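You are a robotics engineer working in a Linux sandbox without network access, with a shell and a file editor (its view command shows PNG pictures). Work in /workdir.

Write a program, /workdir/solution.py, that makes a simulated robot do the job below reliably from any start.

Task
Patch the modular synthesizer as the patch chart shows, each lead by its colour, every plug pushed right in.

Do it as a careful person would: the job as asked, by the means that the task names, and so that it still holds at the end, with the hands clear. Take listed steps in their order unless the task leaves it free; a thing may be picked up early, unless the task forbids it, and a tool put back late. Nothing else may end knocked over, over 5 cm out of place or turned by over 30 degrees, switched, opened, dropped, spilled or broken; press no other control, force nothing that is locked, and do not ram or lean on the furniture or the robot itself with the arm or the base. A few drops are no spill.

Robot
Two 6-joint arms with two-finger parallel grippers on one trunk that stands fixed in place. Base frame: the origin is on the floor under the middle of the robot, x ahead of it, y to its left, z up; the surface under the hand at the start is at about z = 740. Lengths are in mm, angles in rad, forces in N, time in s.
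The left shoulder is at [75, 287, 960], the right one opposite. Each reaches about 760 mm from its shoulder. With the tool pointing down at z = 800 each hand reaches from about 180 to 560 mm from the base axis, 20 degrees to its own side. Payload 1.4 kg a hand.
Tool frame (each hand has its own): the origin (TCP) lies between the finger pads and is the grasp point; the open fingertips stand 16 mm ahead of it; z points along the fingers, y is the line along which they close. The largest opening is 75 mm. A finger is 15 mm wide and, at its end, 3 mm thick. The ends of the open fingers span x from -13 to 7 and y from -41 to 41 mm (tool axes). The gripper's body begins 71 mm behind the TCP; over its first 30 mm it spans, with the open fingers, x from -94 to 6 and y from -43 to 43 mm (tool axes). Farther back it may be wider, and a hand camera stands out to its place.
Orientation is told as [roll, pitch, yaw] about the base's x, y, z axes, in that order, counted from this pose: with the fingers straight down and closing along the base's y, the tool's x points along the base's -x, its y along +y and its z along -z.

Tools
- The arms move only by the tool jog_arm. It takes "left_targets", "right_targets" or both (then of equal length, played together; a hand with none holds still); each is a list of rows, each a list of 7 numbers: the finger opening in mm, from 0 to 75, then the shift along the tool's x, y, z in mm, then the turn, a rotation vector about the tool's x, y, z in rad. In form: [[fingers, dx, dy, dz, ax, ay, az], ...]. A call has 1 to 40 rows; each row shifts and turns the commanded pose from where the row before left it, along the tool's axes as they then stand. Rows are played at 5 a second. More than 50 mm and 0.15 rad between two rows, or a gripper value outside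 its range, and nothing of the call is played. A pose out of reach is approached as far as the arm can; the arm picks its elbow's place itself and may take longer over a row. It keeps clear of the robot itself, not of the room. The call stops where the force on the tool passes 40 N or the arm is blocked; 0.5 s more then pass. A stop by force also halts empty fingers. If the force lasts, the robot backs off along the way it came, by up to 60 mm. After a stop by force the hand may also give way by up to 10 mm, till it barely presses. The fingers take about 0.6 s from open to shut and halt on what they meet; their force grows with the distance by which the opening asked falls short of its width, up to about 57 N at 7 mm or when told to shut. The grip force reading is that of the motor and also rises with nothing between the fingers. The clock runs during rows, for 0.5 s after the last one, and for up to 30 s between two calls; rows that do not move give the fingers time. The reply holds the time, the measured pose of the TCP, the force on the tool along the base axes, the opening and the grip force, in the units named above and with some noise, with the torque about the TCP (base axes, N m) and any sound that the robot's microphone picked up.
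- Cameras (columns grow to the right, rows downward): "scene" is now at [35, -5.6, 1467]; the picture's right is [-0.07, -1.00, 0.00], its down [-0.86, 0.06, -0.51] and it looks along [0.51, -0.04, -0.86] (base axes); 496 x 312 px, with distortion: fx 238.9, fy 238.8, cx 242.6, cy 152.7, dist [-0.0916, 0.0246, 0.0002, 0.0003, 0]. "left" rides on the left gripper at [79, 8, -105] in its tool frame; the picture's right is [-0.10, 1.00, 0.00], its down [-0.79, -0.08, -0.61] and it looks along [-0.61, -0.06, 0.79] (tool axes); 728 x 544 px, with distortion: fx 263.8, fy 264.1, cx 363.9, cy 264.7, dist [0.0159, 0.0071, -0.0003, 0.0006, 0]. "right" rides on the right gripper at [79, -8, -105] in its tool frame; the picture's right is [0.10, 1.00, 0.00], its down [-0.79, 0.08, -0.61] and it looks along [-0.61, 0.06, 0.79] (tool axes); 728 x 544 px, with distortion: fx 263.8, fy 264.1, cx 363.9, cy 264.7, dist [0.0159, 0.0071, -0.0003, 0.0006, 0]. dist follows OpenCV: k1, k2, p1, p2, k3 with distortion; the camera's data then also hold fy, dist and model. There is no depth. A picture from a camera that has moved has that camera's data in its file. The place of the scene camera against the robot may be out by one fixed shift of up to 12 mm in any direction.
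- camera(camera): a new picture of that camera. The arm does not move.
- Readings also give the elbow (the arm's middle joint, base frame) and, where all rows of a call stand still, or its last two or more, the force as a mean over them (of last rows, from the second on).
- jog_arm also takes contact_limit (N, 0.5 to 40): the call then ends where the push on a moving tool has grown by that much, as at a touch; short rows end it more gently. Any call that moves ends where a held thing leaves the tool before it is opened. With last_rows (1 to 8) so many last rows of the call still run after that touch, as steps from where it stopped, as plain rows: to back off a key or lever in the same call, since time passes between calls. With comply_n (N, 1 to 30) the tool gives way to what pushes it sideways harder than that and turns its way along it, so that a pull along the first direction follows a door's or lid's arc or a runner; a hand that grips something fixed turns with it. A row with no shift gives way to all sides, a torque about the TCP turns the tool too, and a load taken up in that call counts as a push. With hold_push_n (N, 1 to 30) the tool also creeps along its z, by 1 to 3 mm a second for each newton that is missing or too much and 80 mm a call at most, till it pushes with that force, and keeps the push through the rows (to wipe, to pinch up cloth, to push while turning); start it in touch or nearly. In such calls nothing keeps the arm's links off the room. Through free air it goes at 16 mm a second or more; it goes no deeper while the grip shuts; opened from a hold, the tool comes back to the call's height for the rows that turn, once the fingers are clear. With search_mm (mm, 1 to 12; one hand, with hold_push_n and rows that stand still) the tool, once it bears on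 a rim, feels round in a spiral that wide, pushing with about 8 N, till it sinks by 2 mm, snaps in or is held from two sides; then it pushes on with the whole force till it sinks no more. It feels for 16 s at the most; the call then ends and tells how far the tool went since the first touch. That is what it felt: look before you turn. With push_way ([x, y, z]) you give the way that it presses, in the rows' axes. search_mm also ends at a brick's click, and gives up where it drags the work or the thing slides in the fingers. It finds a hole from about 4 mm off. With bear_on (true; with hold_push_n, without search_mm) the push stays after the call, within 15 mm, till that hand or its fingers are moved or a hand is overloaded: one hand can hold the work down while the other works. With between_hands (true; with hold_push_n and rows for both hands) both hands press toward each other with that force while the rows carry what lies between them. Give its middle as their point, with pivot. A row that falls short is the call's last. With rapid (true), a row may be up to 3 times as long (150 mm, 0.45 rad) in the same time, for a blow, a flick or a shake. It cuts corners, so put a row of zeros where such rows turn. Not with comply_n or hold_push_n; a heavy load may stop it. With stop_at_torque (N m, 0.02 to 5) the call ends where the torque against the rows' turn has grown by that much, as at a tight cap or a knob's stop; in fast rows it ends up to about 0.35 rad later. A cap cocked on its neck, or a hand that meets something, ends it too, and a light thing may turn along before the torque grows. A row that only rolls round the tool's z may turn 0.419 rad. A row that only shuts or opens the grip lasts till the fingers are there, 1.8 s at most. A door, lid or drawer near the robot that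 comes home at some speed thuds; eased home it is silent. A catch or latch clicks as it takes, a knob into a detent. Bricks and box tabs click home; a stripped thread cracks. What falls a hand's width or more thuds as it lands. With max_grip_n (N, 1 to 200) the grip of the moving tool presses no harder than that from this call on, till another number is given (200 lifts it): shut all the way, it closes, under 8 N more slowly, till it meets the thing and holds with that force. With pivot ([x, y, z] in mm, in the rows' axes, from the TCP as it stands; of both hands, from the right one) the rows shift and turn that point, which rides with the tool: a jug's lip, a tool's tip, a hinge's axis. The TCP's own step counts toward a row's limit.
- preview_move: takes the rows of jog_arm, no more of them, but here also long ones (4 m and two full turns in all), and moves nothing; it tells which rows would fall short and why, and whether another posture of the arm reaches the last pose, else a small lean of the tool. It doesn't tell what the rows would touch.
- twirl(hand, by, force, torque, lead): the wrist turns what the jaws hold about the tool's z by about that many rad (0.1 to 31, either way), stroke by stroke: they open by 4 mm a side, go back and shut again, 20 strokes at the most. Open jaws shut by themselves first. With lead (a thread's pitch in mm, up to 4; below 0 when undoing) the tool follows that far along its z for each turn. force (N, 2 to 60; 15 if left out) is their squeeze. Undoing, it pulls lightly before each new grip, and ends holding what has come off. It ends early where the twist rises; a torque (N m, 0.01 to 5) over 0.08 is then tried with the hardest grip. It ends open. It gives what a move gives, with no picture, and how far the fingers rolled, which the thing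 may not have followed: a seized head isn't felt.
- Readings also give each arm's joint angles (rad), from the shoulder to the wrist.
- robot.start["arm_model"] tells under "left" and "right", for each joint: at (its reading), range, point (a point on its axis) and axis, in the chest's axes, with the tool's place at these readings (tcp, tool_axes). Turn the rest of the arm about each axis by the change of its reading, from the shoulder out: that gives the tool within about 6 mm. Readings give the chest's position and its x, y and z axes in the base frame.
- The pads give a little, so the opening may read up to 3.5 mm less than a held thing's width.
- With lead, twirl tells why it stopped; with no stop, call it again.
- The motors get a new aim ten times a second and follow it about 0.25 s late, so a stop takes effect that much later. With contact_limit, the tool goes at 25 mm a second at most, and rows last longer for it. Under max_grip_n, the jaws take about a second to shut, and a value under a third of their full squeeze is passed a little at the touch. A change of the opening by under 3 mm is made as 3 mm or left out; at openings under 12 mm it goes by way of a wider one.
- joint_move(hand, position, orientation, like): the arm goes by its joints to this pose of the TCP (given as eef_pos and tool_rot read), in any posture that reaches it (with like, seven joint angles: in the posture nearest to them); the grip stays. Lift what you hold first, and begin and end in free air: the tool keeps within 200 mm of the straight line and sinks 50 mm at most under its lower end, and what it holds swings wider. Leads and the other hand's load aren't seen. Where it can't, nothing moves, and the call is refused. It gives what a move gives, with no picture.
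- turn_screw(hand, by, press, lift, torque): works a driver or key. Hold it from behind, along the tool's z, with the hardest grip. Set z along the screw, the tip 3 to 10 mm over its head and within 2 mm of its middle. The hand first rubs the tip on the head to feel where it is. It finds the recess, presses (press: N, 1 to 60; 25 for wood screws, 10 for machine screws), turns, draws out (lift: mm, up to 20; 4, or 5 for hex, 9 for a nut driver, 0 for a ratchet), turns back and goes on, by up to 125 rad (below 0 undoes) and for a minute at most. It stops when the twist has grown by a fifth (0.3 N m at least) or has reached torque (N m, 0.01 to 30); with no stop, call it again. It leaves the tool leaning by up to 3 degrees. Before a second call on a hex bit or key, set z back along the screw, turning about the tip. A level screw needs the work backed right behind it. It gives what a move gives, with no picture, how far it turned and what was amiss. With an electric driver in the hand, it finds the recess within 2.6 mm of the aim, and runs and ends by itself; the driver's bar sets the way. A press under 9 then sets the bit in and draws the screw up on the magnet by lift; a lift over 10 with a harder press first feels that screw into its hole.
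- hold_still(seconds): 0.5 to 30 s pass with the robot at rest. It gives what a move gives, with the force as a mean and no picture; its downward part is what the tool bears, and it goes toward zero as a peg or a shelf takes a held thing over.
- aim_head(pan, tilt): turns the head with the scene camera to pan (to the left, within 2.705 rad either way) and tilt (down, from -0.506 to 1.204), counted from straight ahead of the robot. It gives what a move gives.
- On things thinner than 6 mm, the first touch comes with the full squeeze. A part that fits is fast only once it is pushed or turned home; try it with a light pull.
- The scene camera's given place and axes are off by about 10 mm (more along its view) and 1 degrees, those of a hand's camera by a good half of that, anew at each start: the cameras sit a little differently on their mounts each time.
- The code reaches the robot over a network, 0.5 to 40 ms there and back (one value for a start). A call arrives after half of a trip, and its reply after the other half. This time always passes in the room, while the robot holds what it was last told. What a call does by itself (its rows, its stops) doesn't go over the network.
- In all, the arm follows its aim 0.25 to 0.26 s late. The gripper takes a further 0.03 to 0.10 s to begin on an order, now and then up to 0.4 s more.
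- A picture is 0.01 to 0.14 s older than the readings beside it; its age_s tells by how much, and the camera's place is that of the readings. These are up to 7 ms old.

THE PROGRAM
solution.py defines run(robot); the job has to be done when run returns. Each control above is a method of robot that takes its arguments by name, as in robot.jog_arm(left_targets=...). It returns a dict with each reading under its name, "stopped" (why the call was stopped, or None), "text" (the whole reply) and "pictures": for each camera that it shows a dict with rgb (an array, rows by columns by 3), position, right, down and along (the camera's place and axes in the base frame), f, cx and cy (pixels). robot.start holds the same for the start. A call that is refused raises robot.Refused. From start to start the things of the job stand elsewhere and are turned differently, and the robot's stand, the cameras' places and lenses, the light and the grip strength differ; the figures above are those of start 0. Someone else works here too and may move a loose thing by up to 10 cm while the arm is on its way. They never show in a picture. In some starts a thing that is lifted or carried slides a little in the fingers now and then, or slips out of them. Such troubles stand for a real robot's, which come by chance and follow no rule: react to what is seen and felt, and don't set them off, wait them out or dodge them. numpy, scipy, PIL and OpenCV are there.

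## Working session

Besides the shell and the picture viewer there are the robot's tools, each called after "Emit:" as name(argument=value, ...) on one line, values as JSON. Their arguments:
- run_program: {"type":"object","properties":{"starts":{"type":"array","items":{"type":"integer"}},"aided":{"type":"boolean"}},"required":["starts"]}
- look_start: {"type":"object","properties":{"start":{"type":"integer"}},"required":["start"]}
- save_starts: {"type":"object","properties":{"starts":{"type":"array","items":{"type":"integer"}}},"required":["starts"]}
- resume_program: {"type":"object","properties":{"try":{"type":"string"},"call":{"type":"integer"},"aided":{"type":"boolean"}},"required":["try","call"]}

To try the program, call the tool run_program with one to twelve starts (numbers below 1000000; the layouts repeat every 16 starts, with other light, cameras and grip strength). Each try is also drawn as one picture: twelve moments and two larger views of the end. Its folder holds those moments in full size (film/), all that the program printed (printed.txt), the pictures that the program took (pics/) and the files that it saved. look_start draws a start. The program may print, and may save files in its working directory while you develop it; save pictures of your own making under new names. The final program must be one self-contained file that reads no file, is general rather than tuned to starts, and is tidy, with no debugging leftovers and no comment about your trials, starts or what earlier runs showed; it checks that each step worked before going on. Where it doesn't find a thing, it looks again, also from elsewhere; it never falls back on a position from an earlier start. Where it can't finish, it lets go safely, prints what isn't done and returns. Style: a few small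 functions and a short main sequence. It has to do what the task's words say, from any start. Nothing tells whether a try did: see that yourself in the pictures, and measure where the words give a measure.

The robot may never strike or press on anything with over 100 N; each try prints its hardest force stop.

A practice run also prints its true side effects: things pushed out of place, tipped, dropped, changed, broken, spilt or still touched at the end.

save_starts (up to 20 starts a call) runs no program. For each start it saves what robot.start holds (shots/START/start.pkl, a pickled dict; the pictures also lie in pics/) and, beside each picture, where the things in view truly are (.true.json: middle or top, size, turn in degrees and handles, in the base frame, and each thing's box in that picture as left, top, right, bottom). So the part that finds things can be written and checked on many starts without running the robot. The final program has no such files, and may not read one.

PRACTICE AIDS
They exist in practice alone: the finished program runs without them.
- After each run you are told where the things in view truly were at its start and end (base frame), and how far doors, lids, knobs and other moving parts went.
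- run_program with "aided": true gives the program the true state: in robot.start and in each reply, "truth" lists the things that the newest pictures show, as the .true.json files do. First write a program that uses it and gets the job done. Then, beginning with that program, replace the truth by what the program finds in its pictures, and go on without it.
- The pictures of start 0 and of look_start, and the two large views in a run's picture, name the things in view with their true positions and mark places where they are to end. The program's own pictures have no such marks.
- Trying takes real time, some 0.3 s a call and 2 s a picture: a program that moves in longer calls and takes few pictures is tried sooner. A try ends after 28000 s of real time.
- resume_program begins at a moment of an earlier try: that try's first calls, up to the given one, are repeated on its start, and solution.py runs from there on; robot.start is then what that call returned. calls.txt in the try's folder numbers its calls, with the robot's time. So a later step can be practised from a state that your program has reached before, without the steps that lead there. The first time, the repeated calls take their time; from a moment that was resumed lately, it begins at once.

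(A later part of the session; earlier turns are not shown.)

```bash
cd /workdir; ls; wc -l src/*.py; cat src/e_arm.py
```

```text
dev
pics
runs
shots
solution.py
src
start0
v
  138 src/a_geom.py
   51 src/b_world.py
  149 src/c_view.py
  166 src/d_plug.py
  257 src/e_arm.py
  176 src/f_bench.py
  564 src/g_moves.py
 1501 total


# ---------------------------------------------------------------- the arms

GAZE = np.array([-0.26, 0, 0.97])    # from a hand's camera to the clear middle of its view, in the tool's frame
ANYTHING = (1, 75)                   # the least and the most that shut fingers read when they aren't empty


class Arm:
    """One arm. From its camera's pictures of the panel it learns its own errors: the offsets of its six joints,
    the turn and shift of its camera on the mount, and the turn and shift of the panel."""
    DOUBT = np.diag(np.r_[0.015, 0.02, 0.025, 0.04, 0.04, 0.04, [0.012] * 3, [4] * 3, 0.03, 15, 15, 4] ** 2)
    SLIDE = np.diag(np.r_[[0] * 12, 0.06, 15, 15, 0] ** 2)    # the added doubt when the synthesizer has slid
    WOBBLE = np.diag(np.repeat([0.004, 0.8], 3) ** 2)         # what the errors don't explain of the camera's pose
    FRICTION = np.array([3, 13, 7, 7, 4, 4]) / 1000           # how far the joints trail their aim, rad
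    STIFFNESS = np.array([80, 80, 80, 10, 10, 10]) * 1000     # N mm / rad
    PARKED = np.array([0.9, -0.25, 1.9, 1.2, np.pi / 2, 0])

    def __init__(self, robot, hand):
        self.robot, self.hand, self.side = robot, hand, 1 if hand == 'left' else -1
        self.linkage, self.other = Linkage(self.side), None
        self.parked = self.PARKED * [self.side, 1, 1, 1, 1, 1]
        self.read(robot.start)
        self.aim, self.gap, self.held, self.pinched, self.snapped = self.joints, 75, None, 0, False
        self.given_mount = inv(tool_reading(self.reply, hand)) @ camera_pose(self.reply['pictures'][hand])
        self.given_panel = pose(np.eye(3), PANEL_HEIGHT * UP)
        self.errors, self.cov, self.sag = np.zeros(16), self.DOUBT, np.zeros(6)

    def read(self, reply):
        self.reply, self.joints = reply, self.linkage.ik(tool_reading(reply, self.hand))

    def panel(self, errors=None):
        errors = self.errors if errors is None else errors
        return self.given_panel @ pose(rot(errors[12] * UP), errors[13:])

    def mount(self, errors=None):
        errors = self.errors if errors is None else errors
        return self.given_mount @ pose(rot(errors[6:9]), errors[9:12])

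    def tool(self, joints=None, errors=None):
        errors = self.errors if errors is None else errors
        return inv(self.panel(errors)) @ self.linkage.fk((self.joints if joints is None else joints) + errors[:6])

    def camera(self, errors):
        return self.tool(None, errors) @ self.mount(errors)

    def solve(self, T):
        return self.linkage.ik(self.panel() @ T) - self.errors[:6]

    def slack(self, T):
        return self.linkage.slack(self.solve(T))

    def at(self, point=HOLD):
        return apply(self.tool(), point)

    def shoulder(self):
        return apply(inv(self.panel()), self.linkage.foot)

    def outward(self, places):
        """The headings from the shoulder to these places."""
        way = places - self.shoulder()
        return np.degrees(np.arctan2(way[..., 1], way[..., 0]))

    def width(self):
        return self.reply[self.hand + '_finger_gap']

    def holds(self, widths=(7.5, 12)):
        """True if the fingers are shut on a plug, or on another thing of these widths."""
        return self.gap == 0 and widths[0] < self.width() < widths[1]

    def stays(self):
        """Where the joints are while the other arm works."""
        return self.joints if self.holds() else self.parked

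    def learn(self, camera, noise):
        """A Kalman step with this measured pose of the camera."""
        errors = self.errors
        for _ in range(3):
            off = between(self.camera(errors), camera)
            slopes = np.stack([off - between(self.camera(errors + d), camera) for d in 1e-5 * np.eye(16)], 1) / 1e-5
            gain = self.cov @ slopes.T @ inv(slopes @ self.cov @ slopes.T + noise)
            errors = self.errors + gain @ (off + slopes @ (errors - self.errors))
        self.errors, self.cov = errors, self.cov - gain @ slopes @ self.cov

    def look(self):
        """A view from the hand's camera, placed by the panel where that shows. It also notices if the panel has slid."""
        picture = self.robot.camera(camera=self.hand)['pictures'][self.hand]
        self.joints = self.linkage.ik(camera_pose(picture) @ inv(self.given_mount))
        view, before = View(picture, self.camera(self.errors)), self.panel()
        view.free *= cv2.erode(view.cover(apply(self.tool(), gripper_blocks(self.width())[:10])), None)
        slopes = np.stack([between(view.T, self.camera(self.errors + d)) for d in 1e-5 * np.eye(16)], 1) / 1e-5
        for slid, limit in ((False, 14), (True, 40), (False, 40)):
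            cov = self.cov + self.SLIDE * (1 if slid else 0.001)
            doubt = slopes @ cov @ slopes.T + self.WOBBLE
            share = 0.75 if np.trace(doubt) > 120 else 0.42
            fit = fit_camera(view, 3 * doubt + np.diag(np.diag(doubt)) * (not slid), share)
            off = fit and between(view.T, fit[0])
            if fit: view.off, view.chi, view.slid = off, off @ inv(doubt + fit[1]) @ off, slid
            view.placed = bool(fit) and off @ inv(doubt + fit[1]) @ off < limit
            if view.placed:
                view.T, self.cov = fit[0], cov
                self.learn(view.T, fit[1] + self.WOBBLE)
                if slid:
                    self.other.given_panel = self.panel() @ inv(before) @ self.other.given_panel
                    self.other.cov = self.other.cov + 0.03 * self.SLIDE
                break
        return view

    def rows(self, path):
        poses = self.linkage.fk(np.vstack([self.aim, path]))
        steps = inv(poses[:-1]) @ poses[1:]
        return np.c_[np.full(len(path), self.gap), steps[:, :3, 3], rotvec(steps[:, :3, :3])]

    def grip(self, gap, newtons=200):
        self.gap = gap
        return play({self: [self.aim] * 5}, max_grip_n=newtons)

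    def halt(self):
        """Let the arm come to rest and aim it at where it then is. An elbow that is nearly straight may have gone
        over to its other side, so it is bent a little more."""
        self.read(self.robot.hold_still(seconds=0.5))
        self.aim = self.joints
        aim = self.joints + max(0.65 - self.joints[2], 0) * np.array([0, -0.5, 1, -0.5, 0, 0])
        T = self.linkage.fk(aim)
        angles = Rotation.from_matrix(T[:3, :3] @ DOWN).as_euler('xyz')
        with contextlib.suppress(self.robot.Refused):
            self.read(self.robot.joint_move(hand=self.hand, position=T[:3, 3].tolist(), orientation=angles.tolist(),
                                            like=np.insert(aim, 2, 0).tolist()))
            self.aim = aim

    def line(self, goal):
        """Poses on the way to the goal: the grip goes straight while the joints turn the tool evenly."""
        turns = self.tool(np.linspace(self.joints, self.solve(goal), 25))[:, :3, :3]
        return pose(turns, np.linspace(self.at(), apply(goal, HOLD), 25), HOLD)

    def route(self, goal, boxes, room, others):
        """Joint angles on a way to the goal, with such detours back, sideways and up as keep the strain low."""
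        steps = grid(range(13), range(3), range(-1, 3), range(7)).astype(int)
        poses = shifted(self.line(goal)[2 * steps[:, 0]], steps[:, 1:] * [-55, 55 * self.side, 30] @ self.panel()[:3, :3])
        way, strain = self.solve(poses), self.strain(poses, self.gap, boxes, others, room)
        lengths = (1 + cdist(way * Linkage.LEVERS, way * Linkage.LEVERS)) * (cdist(steps, steps, 'chebyshev') == 1)
        start, end = np.flatnonzero(~steps[:, 1:].any(1))[[0, -1]]
        after = dijkstra(lengths * (1 + strain + strain[:, None]), indices=end, return_predecessors=True)[1]
        path = [after[start]]
        while path[-1] != end:
            path.append(after[path[-1]])
        return way[path] + self.sag

    def cramped(self):
        return self.room(self.tool(), self.other.joints) < 12

    def travel(self, goal, boxes, room, pace):
        """True if the hand has got to the goal. Stopped by the other arm, it draws back and tries once more."""
        for _ in range(2):
            if sweep({self: self.route(goal, boxes, room, self.other.joints)}, pace):
                return True
            if not self.cramped():
                break
            poses = self.tool(self.joints + 0.1 * grid(*[(-1, 0, 1)] * 5, [0]))
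            cost = self.strain(poses, self.gap, boxes, self.other.joints) - np.minimum(self.room(poses, self.other.joints), 50)
            sweep({self: [self.solve(poses[np.argmin(cost)])]}, 20)
        return False

    def nudge(self, goal, pace=5):
        """A straight move with allowance for the joints' friction."""
        ahead = self.sag + self.FRICTION * np.clip((self.solve(goal) - self.joints) / 0.006, -1, 1)
        return sweep({self: self.solve(self.line(goal)[4::5]) + ahead}, pace)

    def settle(self, goal, point, tolerance):
        """Bring the tool's `point` to within the tolerance of its place at the goal, in free air."""
        for _ in range(3):
            if np.linalg.norm((apply(goal, point) - self.at(point)) / tolerance) < 1:
                break
            before = self.joints
            self.nudge(goal)
            lag, moved = self.aim - self.joints, self.joints - before
            self.sag = self.sag + 0.5 * (np.abs(moved) > 0.003) * (lag - self.FRICTION * np.sign(moved) - self.sag)
            self.sag = np.clip(self.sag, lag - 1.2 * self.FRICTION, lag + 1.2 * self.FRICTION).clip(-0.03, 0.03)

    def press(self, poses, point, forces):
        """Follow the poses, a row to each, while the tool's `point` bears on what it touches with these forces."""
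        way = self.solve(poses)
        ahead = self.sag + 0.7 * self.FRICTION * np.clip(np.diff(way, axis=0, prepend=way[:1]) / 0.002, -1, 1)
        return play({self: way + ahead + forces @ self.panel()[:3, :3].T @ self.linkage.slopes(way[0], point) / self.STIFFNESS})

    def room(self, poses, others=None):
        """The arm's room at these poses, with the other arm at these joint angles or else parked."""
        return self.linkage.room(self.solve(poses), self.other.linkage.balls(self.other.parked if others is None else others))

    def strain(self, poses, gap, boxes, others=None, room=9):
        """How much the poses lack of comfortable reach and room; about 10 where either is used up."""
        lack = 1000 * np.maximum(0.1 - self.slack(poses), 0) ** 2 + np.maximum(18 - self.room(poses, others), 0) ** 2 / 25
        lack[lack < 80] += 16 * np.maximum(1 - clearance(poses[lack < 80], gap, boxes) / room, 0) ** 2
        return lack

    def aloft(self, place, pin=(0, 0, 0), others=None):
        """An easy pose with the grip at this place in the air and the held plug's pin as near as can be to that way."""
        turn, lean, roll = grid((-15, 0, 15, 30, 45), range(20, 91, 10), range(-105, 106, 15)).T
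        R = leaning(self.outward(place) - self.side * turn, lean) @ euler('Z', np.radians(roll))
        poses = pose(R, place, HOLD)
        cost = np.abs(turn) / 20 + np.abs(lean - 40) / 40 + np.abs(roll) / 60 + 2 * (self.side * roll < 0)
        return poses[np.argmin(cost - 12 * R @ self.held.axis @ pin + self.strain(poses, 10, FIXTURES[:2], others))]

    def viewpoint(self, target, boxes, unlike, turn=0, slant=25, far=280, roll=0):
        """The tool pose that shows the target above the fingertips, from elsewhere than the views that it is to be
        `unlike`, and as near as can be to the wished turn from the arm's own direction (toward its other side),
        slant from straight down, distance and roll of the camera."""
        change = grid(range(-60, 61, 15), range(-30, 31, 10), range(-40, 121, 40))
        turns, slants, fars = (change + [turn, slant, far]).T
        R = leaning(self.outward(target) - self.side * turns, slants - 15) @ rot(np.radians(roll) * GAZE)
        poses = pose(R, target, self.mount()[:3, 3] + np.outer(fars, GAZE))
        room = np.minimum(clearance(poses, 75, boxes), 30 + self.room(poses, self.other.stays()))
        slack = self.slack(poses)
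        cost = np.abs(change) @ [1.5, 1.5, 0.3] + (slack < 0.05) * (1500 - 10000 * slack) + 100 * np.maximum(45 - room, 0)
        for view in unlike:
            cost += 300 * np.maximum(0.6 - np.linalg.norm(R @ GAZE - unit(target - view.T[:3, 3]), axis=1), 0)
        return poses[np.argmin(cost)]


def play(paths, **options):
    """Send the arms' aims along paths of joint angles, a row to each unless it is too far. True if nothing stopped them."""
    steps = np.stack([arm.rows(path)[:, 1:].reshape(-1, 2, 3) for arm, path in paths.items()])
    parts = (np.linalg.norm(steps, axis=3) / (46, 0.138)).max((0, 2)).astype(int) + 1
    paths = {arm: np.concatenate([np.linspace(a, b, n + 1)[1:] for a, b, n in zip([arm.aim, *path], path, parts)])
             for arm, path in paths.items()}
    mover = next(iter(paths))
    for rows in np.array_split(np.arange(parts.sum()), parts.sum() // 40 + 1):
        try:
            reply = mover.robot.jog_arm(**{arm.hand + '_targets': arm.rows(path[rows]).tolist() for arm, path in paths.items()}, **options)
        except mover.robot.Refused as why:
            note('REFUSED', why)
            return False
        mover.snapped = 'snap' in reply['text']
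        if reply['stopped'] or 'out of reach' in reply['text']:
            mover.why = reply['text']
            mover.halt()
            mover.other.halt()
            return False
        for arm in (mover, mover.other):
            arm.read(reply)
        for arm, path in paths.items():
            arm.aim = path[rows[-1]]
    return True


def sweep(corners, pace):
    """Play paths through these joint angles at about `pace` mm a row, easing in and out, unless a wrist would flip over."""
    if any(np.abs(np.diff(way, axis=0)).max(initial=0) > 0.9 for way in corners.values()):
        note('FLIP')
        return False
    corners = {arm: np.vstack([arm.aim, np.clip(way, Linkage.LOW - 0.04, Linkage.HIGH + 0.04)]) for arm, way in corners.items()}
    lengths = {arm: np.r_[0, np.cumsum(np.linalg.norm(np.diff(way, axis=0) * Linkage.LEVERS, axis=1))] + 1e-9
               for arm, way in corners.items()}
    t = np.linspace(0, 1, int(1.3 * max(length[-1] for length in lengths.values()) / pace) + 3)[1:]
    share = 0.5 * t + 0.5 * t * t * (3 - 2 * t)
    return play({arm: np.stack([np.interp(share * lengths[arm][-1], lengths[arm], angles) for angles in way.T], 1)
                 for arm, way in corners.items()})
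```

```bash
cd /workdir; cat src/g_moves.py
```

```text
# ---------------------------------------------------------------- choosing poses

PITCH = 60    # degrees between the fingers and a plug that is held for plugging in
READY = Plug(HOLD, np.array([np.sin(np.radians(PITCH)), 0, np.cos(np.radians(PITCH))]))
HANG = np.array([60, 0, 430])    # where a hand lets a lead hang, from the place that both hands reach best

# Grasps as pitch, roll about the plug and skew against it: for a plug on the table, for any other, for plugging in.
FROM_ABOVE = grid(range(40, 141, 5), range(-18, 19, 6), grid((0, 180), range(-36, 37, 12)).sum(1))
FROM_ANYWHERE = grid(range(45, 136, 15), range(-180, 180, 15), grid((0, 180), (-24, 0, 24)).sum(1))
FOR_PLUGGING = grid([PITCH, PITCH + 6], range(-180, 180, 6), [0])


def hand_axes(held):
    """In the tool's frame: the way the fingers point across the held plug, the way they close, the plug's axis."""
    ahead = unit(UP - held.axis[2] * held.axis)
    return ahead, np.cross(held.axis, ahead), held.axis


def overhang(held):
    """How far the fingertips reach along the held plug beyond its sleeve's middle."""
    return ([6, 0, 16] - held.middle) @ held.axis


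def misfit(held):
    """How far a grip is from the best one for plugging in; above 1 it won't do."""
    pitch, depth = np.degrees(np.arctan2(held.axis[0], held.axis[2])), (HOLD - held.middle) @ hand_axes(held)[0]
    return max(abs(pitch - 58) / 11, abs(depth - 4) / 7, abs(overhang(held) - 6) / 9)


def backed(T, mm):
    return T @ pose(np.eye(3), -mm * UP)


def grasp_pose(plug, pitch, roll=0, skew=0):
    turn = euler('ZXY', np.radians(roll), np.radians(skew), -np.radians(pitch))
    return pose(plug_frame(plug.axis) @ turn, plug.along(-BEHIND), HOLD)


def rate_grasps(bench, arm, plug, angles, others):
    """The cost and the strain of these grasps, with the other arm at these joint angles."""
    pitch, roll, skew = angles.T
    poses, around = grasp_pose(plug, pitch, roll, skew), (28, bench.boxes(plug.middle[2] > 60), others)
    cost = 15 * np.sin(np.radians(skew)) ** 2 + np.abs(pitch - 90) / 25 + 3 * (skew > 90) + 20 * max(0.8 - plug.score(), 0)
    cost += np.square(arm.solve(poses)[:, 4:] - [np.pi / 2, 0]) @ [4, 0.4]
    if plug.lies():
        beside = plug.along(np.arange(-16, 9, 4))[:, None] + np.outer([-15, -12, -9, 9, 12, 15], plug_frame(plug.axis)[:, 1])
        cost += (roll / 9) ** 2 + 20 * bench.clutter(beside).mean() - 7 * ((pitch == PITCH) & (skew == 0) & (not bench.misses))
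    strain = arm.strain(poses, *around)
    strain[strain < 30] += arm.strain(backed(poses[strain < 30], 45), *around) / 2
    return cost + strain, strain


def choose_grasp(bench, plugs):
    """The strain, the arm, the plug and the angles of the best grasp of a loose plug."""
    options = []
    for arm, plug in itertools.product(bench.arms, plugs):
        angles = FROM_ABOVE if plug.lies() else FROM_ANYWHERE
        cost, strain = rate_grasps(bench, arm, plug, angles, None)
        options.append((cost.min() + (arm not in bench.out), strain[cost.argmin()], arm, plug, angles[cost.argmin()]))
    return min(options, key=lambda option: option[0])[1:]


def cord_room(poses, cord):
    """How far a hanging cord stays from the backs of the open fingers at these poses. It may hang deeper between them."""
    x, y, z = np.moveaxis(apply(inv(poses), cord), -1, 0)
    depths, backs = np.array(FINGER)[::-1, :2].T
    back = np.where(np.abs(y) < 30, np.interp(z, depths, backs), np.interp(z, depths[[1, -1]], backs[[1, -1]]))
    return np.maximum(back - x, np.abs(y) - 75).min(-1)


def choose_offer(bench, arm, plug, cord):
    """The cost of the best grasp of the other hand's hanging plug, that hand's pose for it (None: as it is), and its angles."""
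    upper, options = arm.other, []
    in_the_way = np.maximum(16 - cord_room(grasp_pose(plug, *FOR_PLUGGING.T), cord[4:]), 0) ** 2 / 12 + (FOR_PLUGGING[:, 0] > PITCH)
    for turn in (None, 0, 25, -25, 50, -50, 80, -80):
        move = np.eye(4) if turn is None else pose(rot(np.radians(turn) * UP), bench.site()[0] + HANG - (30, 0, 280), plug.middle)
        offer = move @ upper.tool()
        cost = rate_grasps(bench, arm, plug.moved(move), FOR_PLUGGING, upper.solve(offer))[0] + in_the_way
        extra = 0 if turn is None else 5 + upper.strain(offer[None], 10, FIXTURES)[0]
        options.append((cost.min() + extra, None if turn is None else offer, FOR_PLUGGING[cost.argmin()]))
    note('offers', np.array([option[0] for option in options]), cord_room(grasp_pose(plug, *min(options, key=lambda o: o[0])[2]), cord[4:]))
    return min(options, key=lambda option: option[0])


def seating(arm, held, jack, boxes):
    """The best tool pose that stands the held plug's tip on the jack, and its strain."""
    ahead, across, axis = hand_axes(held)
    headings = np.radians(np.arange(-120, 121, 6))
    poses = pose(euler('Z', headings) @ [ahead, -across, -axis], JACKS[jack], held.along(PIN))
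    elbow, _, wrist = arm.solve(poses)[:, 2:5].T
    strain = arm.strain(shifted(poses, (SLEEVE - PIN) * UP), 22, boxes)
    strain += np.interp(elbow, (0.5, 0.62, 0.72, 0.9), (16, 12, 2, 0)) + 5 * (wrist - np.pi / 2) ** 2 + 2 * headings ** 4
    return poses[np.argmin(strain)], strain.min()


def way_in(arm, goal):
    """A pose in front of the goal from which the hand passes under the loops."""
    ahead = unit(goal[:3, 2] * [1, 1, 0])
    poses = shifted(goal, np.outer([-120, -95, -70, -40], ahead) + np.outer([35, 45, 55, 60], UP))
    return poses[np.argmax(np.minimum(np.minimum(arm.slack(poses), arm.room(poses) / 100 - 0.1), 0))]


def waiting(bench, arm, goal):
    """A pose beside the other hand's goal, clear of that hand but near enough to leave the lead slack; and its room."""
    options = grid(range(-160, 41, 20), range(-180, 181, 20), (70, 110), (0, 30))
    offsets, dips = options[:, :3], options[:, 3]
    near = (np.linalg.norm(offsets, axis=1) < 205) & (arm.side * offsets @ bench.site()[1] > 50)
    places, dips = apply(goal, HOLD) + offsets[near], dips[near]
    poses = pose(leaning(arm.outward(places), PITCH - dips), places, HOLD)
    room = np.minimum(*(arm.room(poses, arm.other.solve(T)) for T in (goal, way_in(arm.other, goal))))
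    best = np.argmin(arm.strain(poses, 10, bench.boxes(True)) - np.minimum(room, 50) / 2 + places[:, 0] / 40 + dips / 3)
    return poses[best], room[best]


def choose_jacks(bench, colour):
    """The hands with their jacks, in the order of plugging in. A hand that reaches neither jack gets a spare one."""
    needs, options = set(CHART[colour]), []
    for jacks in itertools.permutations(set(range(len(JACKS))) - set(bench.plugged), 2):
        span = JACKS[jacks[0]] - JACKS[jacks[1]]
        detours = [12 + max(np.linalg.norm(span) - 170, 0) + np.linalg.norm(JACKS[spare] - JACKS[last]) / 15 + 3 * (JACKS[spare][0] > -20)
                   for spare in set(jacks) - needs for last in needs - set(jacks)]
        if len(detours) < 2:
            options += [(sum(detours) + 20 * (arm.side * span[1] < 0), arm, *jacks) for arm in bench.arms]

    @functools.cache
    def beginning(arm, jack):
        goal, strain = seating(arm, READY, jack, bench.boxes())
        return 1.01 * strain + max(20 - waiting(bench, arm.other, goal)[1], 0) ** 2 / 25

    best = (np.inf,)
    for cost, arm, jack, other in sorted(options, key=lambda option: option[0]):
        if cost < best[0] and cost + beginning(arm, jack) < best[0]:
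            cost += beginning(arm, jack) + seating(arm.other, READY, other, bench.boxes(also=[jack]))[1]
            best = min(best, (cost, (arm, jack), (arm.other, other)), key=lambda option: option[0])
    note('plan', best[0], [(arm.hand, jack) for arm, jack in best[1:]])
    return best[1:]


# ---------------------------------------------------------------- getting a lead into the hands

def let_go(arm, gap=30, back=70):
    arm.grip(gap)
    arm.nudge(backed(arm.tool(), back), 12)


def close_on(arm, plug, goal, widths=(8.7, 12)):
    """Bring the open fingers round the plug, a little deeper than the goal, and shut them. True if they then read
    within these widths; else they let go."""
    goal = shifted(goal, (1.5 if plug.lies() else 4.5) * unit(goal[:3, 2] - goal[:3, 2] @ plug.axis * plug.axis))
    arm.nudge(backed(goal, 26), 10)
    arm.settle(backed(goal, 20), HOLD, (2, 2, 3))
    arm.nudge(goal, 4)
    if plug.middle[2] > 0:
        arm.settle(goal, HOLD, (2.5, 2.5, 2.5))
    held = plug.moved(inv(arm.tool()))
    if arm.grip(18, 10) and arm.width() < 23:
        arm.grip(0)
    note('down', held, 'gap', arm.width())
    arm.held, arm.pinched = Plug(held.middle * [1, 0, 1], unit(held.axis * [1, 0, 1])), arm.width()
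    if not arm.holds(widths):
        let_go(arm, 32)
    return arm.holds(widths)


def pick(bench, arm, plug, angles, colour, sights, cord=()):
    """Look at the plug from close by and grip it, keeping off the boxes round its cord if it hangs. True if the fingers have it."""
    note('grasp', arm.hand, plug, angles)
    arm.gap = 75 if cord else 60
    if not bench.go(arm, backed(grasp_pose(plug, *angles), 45), 30, 50, bool(cord), cord):
        return False
    sights = [(view, 0.3 * colours) for view, colours in sights] + sights_of([arm.look()], colour)
    seen = plug_near(plug.middle, sights)
    note('close', seen)
    dev_plug(arm, seen, colour)
    options = grasp_pose(seen, *(angles + grid([0], range(-180, 180, 3), [0])).T)
    goal = options[np.argmax((options * grasp_pose(plug, *angles))[:, :3, :3].sum((1, 2)))]
    if seen.scores[-1] < 0.45 or seen.axis @ plug.axis < 0.85 or arm.slack(goal) < -0.08 or arm.room(goal, arm.other.joints) < -5:
        return False
    arm.gap = 75 if cord else 24 + 20 * abs(np.sin(np.radians(angles[2]))) if seen.lies() else 31
    return close_on(arm, seen, goal)


def pick_roughly(bench, parts):
    """Grip one of these parts of a lead, with whatever else of it lies beside. The hand, or None."""
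    if parts:
        strain, arm, part, angles = choose_grasp(bench, parts)
        note('cord', arm.hand, part, angles, strain)
        goal, arm.gap = grasp_pose(part, *angles), 30
        if strain < 20 and bench.go(arm, backed(goal, 45), 30, 50) and close_on(arm, part, goal, ANYTHING):
            return arm
    return None


def shove(bench, y, way):
    """Slide the synthesizer some 25 mm at this y, toward the robot (way -1) or away from it (1), with shut fingers."""
    spot, along = np.array([-way * 96.0, y, -26]), np.array([way, 0, 0])
    arm = bench.nearest(spot)
    poses = pose(leaning(*grid(arm.outward(spot) + np.arange(-30, 31, 10), range(15, 56, 5)).T), spot, HOLD)
    start = poses[np.argmin(arm.strain(poses, 0, bench.boxes()) + 5 * np.abs(poses[:, :2, 2] - [0.5 + 0.25 * way, 0]).sum(1))]
    arm.gap = 0
    if bench.go(arm, shifted(start, 45 * UP), 30, 50, True) and arm.nudge(start, 8):
        newtons, pulse, gone = 4, np.r_[0.25, 0.5, 0.75, [1] * 4, 0.6, 0.3, 0], 0
        for _ in range(16):
            arm.press(np.array([shifted(start, (gone + 8) * along)] * len(pulse)), HOLD, np.outer(newtons * pulse, along))
            gone, before = (arm.at() - spot) @ along, gone
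            note('shoved', newtons, arm.at() - spot)
            newtons += 2 * (gone < before + 3)
            if gone > 42 or newtons > 22 or arm.at()[2] > -6:
                break
        arm.nudge(pose(start[:3, :3], arm.at() - 12 * along + 40 * UP, HOLD), 10)
    if not bench.view(arm, (0, y / 3, 0), 0, 30, 300).placed:
        bench.check_panel()
    note('slid', bench.slid(grid([0], (-170, 0, 170), [0]))[:, 0])


def set_straight(bench):
    """Slide the synthesizer back if it has got out of its place."""
    ends = grid([0], (-180, 180), [0])
    for _ in range(5):
        off = bench.slid(ends)[:, 0]
        if abs(off.mean()) > 32:
            shove(bench, ends[np.argmax(np.abs(off)), 1], -np.sign(off.mean()))


def pick_loose(bench, colour):
    """Grip a plug of the loose lead, making room for that behind the synthesizer if need be. A lead whose plugs lie too
    badly is gripped by its cord, or by both plugs, to be laid down afresh. The hand, or None."""
    for _ in range(6):
        plugs, sights, sure = bench.search(colour)
        if not sure:
            bench.misses += [plug.middle for plug in plugs]
            return pick_roughly(bench, [stretch for plug in plugs for stretch in lying_cord(plug, sights)] or plugs)
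        strain, arm, plug, angles = choose_grasp(bench, plugs)
        note('strain', strain)
        if strain < 8 or plug.middle[0] < 66 or bench.slid(np.zeros(3))[0] < -45:
            if strain < 60 and pick(bench, arm, plug, angles, colour, sights):
                return arm
            bench.misses.append(plug.middle)
            return None
        shove(bench, 180 * arm.side, -1)
    return None


def hoist(bench, arm):
    """Raise the gripped plug till its lead hangs free. True if it does. A lead that lies by a corner of the synthesizer
    may be caught round the foot there; it comes out when drawn straight up, with the case lifting a little."""
    spot = arm.at()[:2]
    corner = np.sign(spot) * (68, 195)
    spot = corner + (20, 0) if np.linalg.norm(spot - corner) < 160 else np.clip(spot, (-180, -300), (80, 300))
    arm.nudge(shifted(arm.tool(), 50 * UP), 12)
    if not (arm.holds(ANYTHING) and bench.go(arm, arm.aloft(np.r_[spot, 130]), 30, 30)):
        return False
    for height in (330, 375, 420):
        arm.nudge(arm.aloft(np.r_[spot, height]), 14)
        if arm.holds(ANYTHING) and arm.at()[2] > height - 20:
            return True
    return False


def around(points, half):
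    return [(point - half, point + half) for point in points]


def find_hanging(bench, arm, colour):
    """The plug that hangs from the other hand, once it has stopped swinging, or else None; and the sights of it."""
    upper, sights = arm.other.held.moved(arm.other.tool()), []
    spot = expected = upper.middle - upper.axis * (45, 45, 0) - 280 * UP
    bench.robot.hold_still(seconds=8)
    for turn, enough in ((35, 1), (-5, 0.62), (15, 0.5), (35, 0.35)):
        avoid = around([*np.linspace(expected, upper.middle, 5), spot], 40)
        sights += sights_of([bench.view(arm, spot, turn, 60, 240, avoid=avoid, unlike=[view for view, _ in sights[-2:]])], colour)
        plugs = find_plugs(sights, expected - (130, 130, 70), expected + 130, lambda points: points[..., 2] > 0, 0.3)
        note('hanging', *plugs)
        if plugs and plugs[0].score() > enough:
            return plugs[0], sights
        spot = plugs[0].middle if plugs else expected
    return None, []


def take_hanging(bench, arm, colour):
    """Grip the plug that hangs from the other hand, ready for plugging in. True if the fingers have it.
    Where it hangs badly, the other hand offers it another way round."""
    upper, site = arm.other, bench.site()[0]
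    offer, misses, unseen = upper.aloft(site + HANG, UP), 0, 0
    for attempt in range(10):
        if offer is not None:
            bench.go(upper, offer, 30, 25)
        if not upper.holds() or unseen == 4:
            break
        plug, sights = find_hanging(bench, arm, colour)
        unseen += plug is None
        cord = plug and trace_cord(plug, sights, upper.at())
        cost, offer, angles = choose_offer(bench, arm, plug, cord) if plug else (np.inf, None, None)
        if cost > 15 + 2 * attempt:
            misses = 2
        elif offer is None:
            if pick(bench, arm, plug, angles, colour, sights, around([*cord[::2], *np.linspace(cord[-1], upper.at(), 6)], 10)):
                return True
            misses += 1
        if misses == 2:
            offer, misses = upper.aloft(site + HANG, rot(2.4 * attempt * UP) @ [1, 0, 0]), 0
    return False


def spread(bench):
    """Bring the hands side by side in front of the synthesizer, turned toward each other; the lower one goes first."""
    site, left = bench.site()
    ahead = np.degrees(np.arctan2(-left[0], left[1]))
    arrived = set()
    for arm in 3 * sorted(bench.arms, key=lambda arm: arm.at()[2]):
        goal = pose(leaning(ahead - 55 * arm.side, 45), site + 80 * arm.side * left + 190 * UP, HOLD)
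        if arm not in arrived and bench.both_hold() and bench.go(arm, goal, 30, 40):
            arrived.add(arm)
    return len(arrived) == 2 and bench.both_hold()


def swap(bench, arm):
    """The other hand goes up, and this one lets its plug hang from it, with the cord drawn straight."""
    site, left = bench.site()
    top, chord = arm.other.aloft(site + HANG, UP), 160 * arm.side * left - 245 * UP
    if spread(bench) and bench.go_both({arm.other: top, arm: arm.aloft(site + HANG + chord, unit(chord), arm.other.solve(top))}):
        note('release', arm.tool()[:3, :3] @ arm.held.axis @ unit(chord))
        let_go(arm, 60)


def lay_down(bench):
    """Put what the hands hold on the table, with the fingers pointing down so that no loop of cord stays on them."""
    for arm in sorted(bench.arms, key=lambda arm: arm.at()[2]):
        if arm.holds(ANYTHING):
            if not arm.other.holds():
                place = np.array([-150, np.clip(arm.at()[1], -150, 150), TABLE + 28])
                bench.go(arm, pose(leaning(arm.outward(place), 15), place, HOLD), 25, 30)
            let_go(arm, 24, 100)
            bench.park(arm)


# ---------------------------------------------------------------- plugging in

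# Strokes of the pin in search of the hole: how far to the side, and from where to where along the camera's line of sight.
STROKES = [(0, -7, 10), (1.1, -9, 12), (-1.1, -9, 12), (0, 2, 20), (2.4, -10, 13), (-2.4, -10, 13), (0, -18, 0),
           (3.8, -10, 13), (-3.8, -10, 13)]


def measure_held(arm, colour):
    """The held plug in the tool's frame, by how the hand's camera sees it against the panel."""
    view = arm.look()
    expected = arm.held.moved(view.T @ inv(arm.mount()))
    seen = expected.refit(sights_of([view], colour), (0.05, 1.5, 4, 0.002, 0.06), 0)
    dev_plug(arm, seen, colour)
    return seen.moved(inv(arm.tool()))


def find_hole(arm, goal, tip, start, end):
    """Set the pin down at `start` from the goal and draw it lightly to `end`. True if the hole has caught it."""
    arm.settle(shifted(goal, start + 6 * UP), tip, (1, 1, 3))
    arm.nudge(shifted(goal, start - UP), 2.5)
    arm.press(shifted(goal, [start - UP] * 3), tip, np.outer([2, 4, 4], -UP))
    trail, way, drift = [arm.at(tip)], unit(end - start), 0
    for stretch in np.linspace(start, end, 16)[1:].reshape(5, 3, 3):
        drift += 0.6 * (trail[-1] - apply(goal, tip) - start) @ np.cross(UP, way)
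        arm.press(shifted(goal, stretch - UP - drift * np.cross(UP, way)), tip, 3 * way - 4 * UP)
        trail.append(arm.at(tip))
        sunk = max(point[2] for point in trail) - trail[-1][2]
        if sunk > 1.5 or sunk > 0.7 and len(trail) > 2 and (trail[-1] - trail[-2]) @ way < 1:
            dev_trail(goal, tip, trail)
            return True
    dev_trail(goal, tip, trail)
    return (trail[-1] - trail[-2]) @ way < 1.4


def push_home(arm, goal, tip, lean=0):
    """Push the plug down, rocking it so that it doesn't jam, and farther to the side of `lean`. True if it has snapped in."""
    ahead = unit(goal[:3, 2] * [1, 1, 0])
    newtons = np.r_[7, 10, np.linspace(12, 23, 16), 19, 15, 11, 7, 3, 1]
    rows = np.arange(len(newtons))
    pitch, roll = lean + (0.06 + abs(lean) / 2) * np.sin(rows * np.pi / 3), 0.035 * np.sin(rows * np.pi / 4.5)
    turns = rot((np.outer(pitch, np.cross(ahead, UP)) + np.outer(roll, ahead)) * (rows <= 18)[:, None]) @ goal[:3, :3]
    place = arm.at(tip)
    depths = np.linspace(0, place[2] - seated(0).along(PIN)[2], 9)[np.minimum(rows, 8)]
    arm.press(pose(turns, place - np.outer(depths, UP), tip), tip, np.outer(newtons, -UP))
    note('push', dev_rel(arm, goal, tip), lean * 57.3)
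    return arm.snapped


def seat(arm, goal, tip):
    """Push the plug home from where the hole has caught it. Whether it has snapped in; None if it isn't even in the hole.
    A plug that jams has probably turned in the fingers, to the side that made it miss its expected place."""
    caught = arm.at(tip)
    for lean in np.sign((caught - apply(goal, tip))[:2] @ goal[:2, 2]) * np.array([0, 0.09, 0.16, -0.07]):
        if push_home(arm, goal, tip, lean):
            return True
        if arm.at(tip)[2] > -3.5 or np.linalg.norm((arm.at(tip) - caught)[:2]) > 5:
            return None
    return False if arm.at(tip)[2] < -5.5 else None


def withdraw(bench, arm, jack):
    """Let go of the plug in the jack, look at it and back away."""
    way_out = way_in(arm, shifted(arm.tool(), 25 * UP))
    let_go(arm, 22)
    bench.check([arm.look()], [jack])
    arm.nudge(way_out, 20)


def insert(bench, arm, colour, jack):
    """Plug the held plug into the jack and let go of it. True if it then stands there."""
    goal = seating(arm, arm.held, jack, bench.boxes())[0]
    arrived = bench.go(arm, shifted(goal, 20 * UP), 12, 20)
    for side, start, end in STROKES:
        if not (arrived and arm.holds()) or np.linalg.norm((arm.at() - apply(goal, HOLD))[:2]) > 20:
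            break
        held = measure_held(arm, colour)
        (goal, strain), tip = seating(arm, held, jack, bench.boxes()), held.along(PIN)
        note('held', held, 'strain', strain)
        if strain > 25 or held.scores[0] < 0.25:
            break
        ahead, across, _ = hand_axes(held) @ goal[:3, :3].T
        if find_hole(arm, goal, tip, side * across + start * ahead, side * across + end * ahead):
            snapped = seat(arm, goal, tip)
            if snapped is not None:
                bench.plugged[jack], bench.proud[jack] = colour, 0 if snapped and overhang(held) < 10.5 else 3
                withdraw(bench, arm, jack)
                return jack in bench.plugged
        arm.nudge(pose(goal[:3, :3], apply(goal, tip) + 20 * UP, tip), 8)
    arm.nudge(way_in(arm, goal), 15)
    return False


def plug_in(bench, colour):
    """Plug in both ends of the lead that the hands hold."""
    (first, jack), (second, mate) = choose_jacks(bench, colour)
    goal = seating(first, first.held, jack, bench.boxes())[0]
    if (bench.go_both({first: way_in(first, goal), second: waiting(bench, second, goal)[0]})
            and insert(bench, first, colour, jack) and second.holds()):
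        mark(bench, 'second', colour)
        bench.go(second, way_in(second, seating(second, second.held, mate, bench.boxes())[0]), 20, 30)
        insert(bench, second, colour, mate)


def take_standing(bench, jack, next_jack=None):
    """Grip the plug that stands in the jack, with a hand that reaches the next one too. The hand, or None."""
    boxes = [box for box in bench.boxes() if distance(JACKS[jack] + 20 * UP, [box]) > 0]
    arm = min(bench.arms, key=lambda arm: sum(seating(arm, READY, j, boxes)[1] for j in {jack, next_jack} - {None}))
    goal = shifted(seating(arm, READY, jack, boxes)[0], (SLEEVE - PIN + bench.proud[jack] + BEHIND) * UP)
    arm.gap = 24
    if bench.go(arm, way_in(arm, goal), 30, 50, True) and arm.nudge(backed(goal, 45), 15):
        arm.look()
        if close_on(arm, Plug(seated(jack).along(-bench.proud[jack]), -UP), goal):
            return arm
        if arm.pinched < ANYTHING[0]:
            del bench.plugged[jack]
    return None


def press_home(bench, jack):
    """Grip a plug that may stand proud and push it right in."""
    arm = take_standing(bench, jack)
    if arm:
        push_home(arm, arm.tool(), arm.held.along(PIN))
        bench.proud[jack] = 0
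        bench.pressed.add(jack)
        withdraw(bench, arm, jack)


def pull_out(bench, arm, jack):
    """Draw the gripped plug out of its jack. True if it has come out."""
    start, tip = arm.tool(), arm.held.along(PIN)
    for newtons in (4, 7, 10, 13, 16):
        rocking = rot(np.outer(0.04 * np.sin(np.arange(10) * np.pi / 2.25), start[:3, 1])) @ start[:3, :3]
        arm.press(pose(rocking, apply(start, tip) + 10 * UP, tip), tip, np.outer(newtons * np.r_[0.3, 0.6, [1] * 5, 0.6, 0.3, 0], UP))
        note('pull', newtons, arm.at(tip) - JACKS[jack])
        if arm.at(tip)[2] > -5:
            del bench.plugged[jack]
            return arm.nudge(shifted(start, 40 * UP), 8) and arm.holds()
    return False


def plug_held(bench, colour):
    """Get the other end of the lead that one hand holds, too, regrip till both grips will do, and plug it in."""
    for _ in range(5):
        free = [arm for arm in bench.arms if not arm.holds()]
        if len(free) == 1 and (bench.jacks_of(colour) or not take_hanging(bench, free[0], colour)) or len(free) == 2:
            return
        mark(bench, 'plug_in', colour)
        if bench.both_hold() and all(misfit(arm.held) < 1 for arm in bench.arms) and spread(bench):
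            plug_in(bench, colour)
        if bench.both_hold():
            swap(bench, max(bench.arms, key=lambda arm: misfit(arm.held)))


def plug_lead(bench, colour):
    """Take the lead from the table, or out of the one jack that it is in, and plug in both of its ends."""
    jacks = bench.jacks_of(colour)
    arm = take_standing(bench, jacks[0]) if jacks else pick_loose(bench, colour)
    if arm and (not jacks or pull_out(bench, arm, jacks[0])) and hoist(bench, arm):
        bench.misses.clear()
        mark(bench, 'held', colour)
        plug_held(bench, colour)


def move_plug(bench, colour, spare, jack):
    arm = take_standing(bench, spare, jack)
    if arm and pull_out(bench, arm, spare) and not insert(bench, arm, colour, jack) and arm.holds():
        insert(bench, arm, colour, spare)


# ---------------------------------------------------------------- the job

def patch(bench, colour):
    """One go at getting the lead of this colour right into its jacks."""
    mark(bench, 'patch', colour)
    has, needs = set(bench.jacks_of(colour)), set(CHART[colour])
    if (needs - has) & set(bench.plugged):
        return
    bench.check_panel()
    if len(has) < 2:
        plug_lead(bench, colour)
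    elif has != needs:
        move_plug(bench, colour, *has - needs, *needs - has)
    lay_down(bench)
    for jack in needs & set(bench.jacks_of(colour)):
        if bench.proud[jack] > PROUD:
            press_home(bench, jack)
    set_straight(bench)


def inspect(bench):
    """Look at each plug in the panel from two sides."""
    mark(bench, 'inspect')
    bench.check_panel()
    for y in (120, 0, -120):
        arm, views = bench.nearest((-20, y, 0), 100), []
        for turn in (0, 45):
            views.append(bench.view(arm, (-20, y, 10), turn, 60, 220, unlike=views))
        bench.check(views, [jack for jack in bench.plugged if abs(JACKS[jack][1] - y) <= 60])


def patch_all(bench):
    for _ in range(3):
        for colour in CHART:
            for _ in range(6):
                if not bench.done(colour):
                    patch(bench, colour)
        inspect(bench)
        if all(map(bench.done, CHART)):
            break


def run(robot):
    bench = Bench(robot)
    try:
        bench.calibrate()
        bench.home = bench.arms[0].panel()
        patch_all(bench)
    except (Lost, robot.Refused) as why:
        print('Giving up:', why)
        lay_down(bench)
    for arm in 2 * bench.arms:
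        bench.park(arm)
    mark(bench, 'end', bench.plugged)
    for colour in CHART:
        print(f'The {colour} lead is', 'plugged in.' if bench.done(colour) else 'NOT plugged in as the chart shows.')
```

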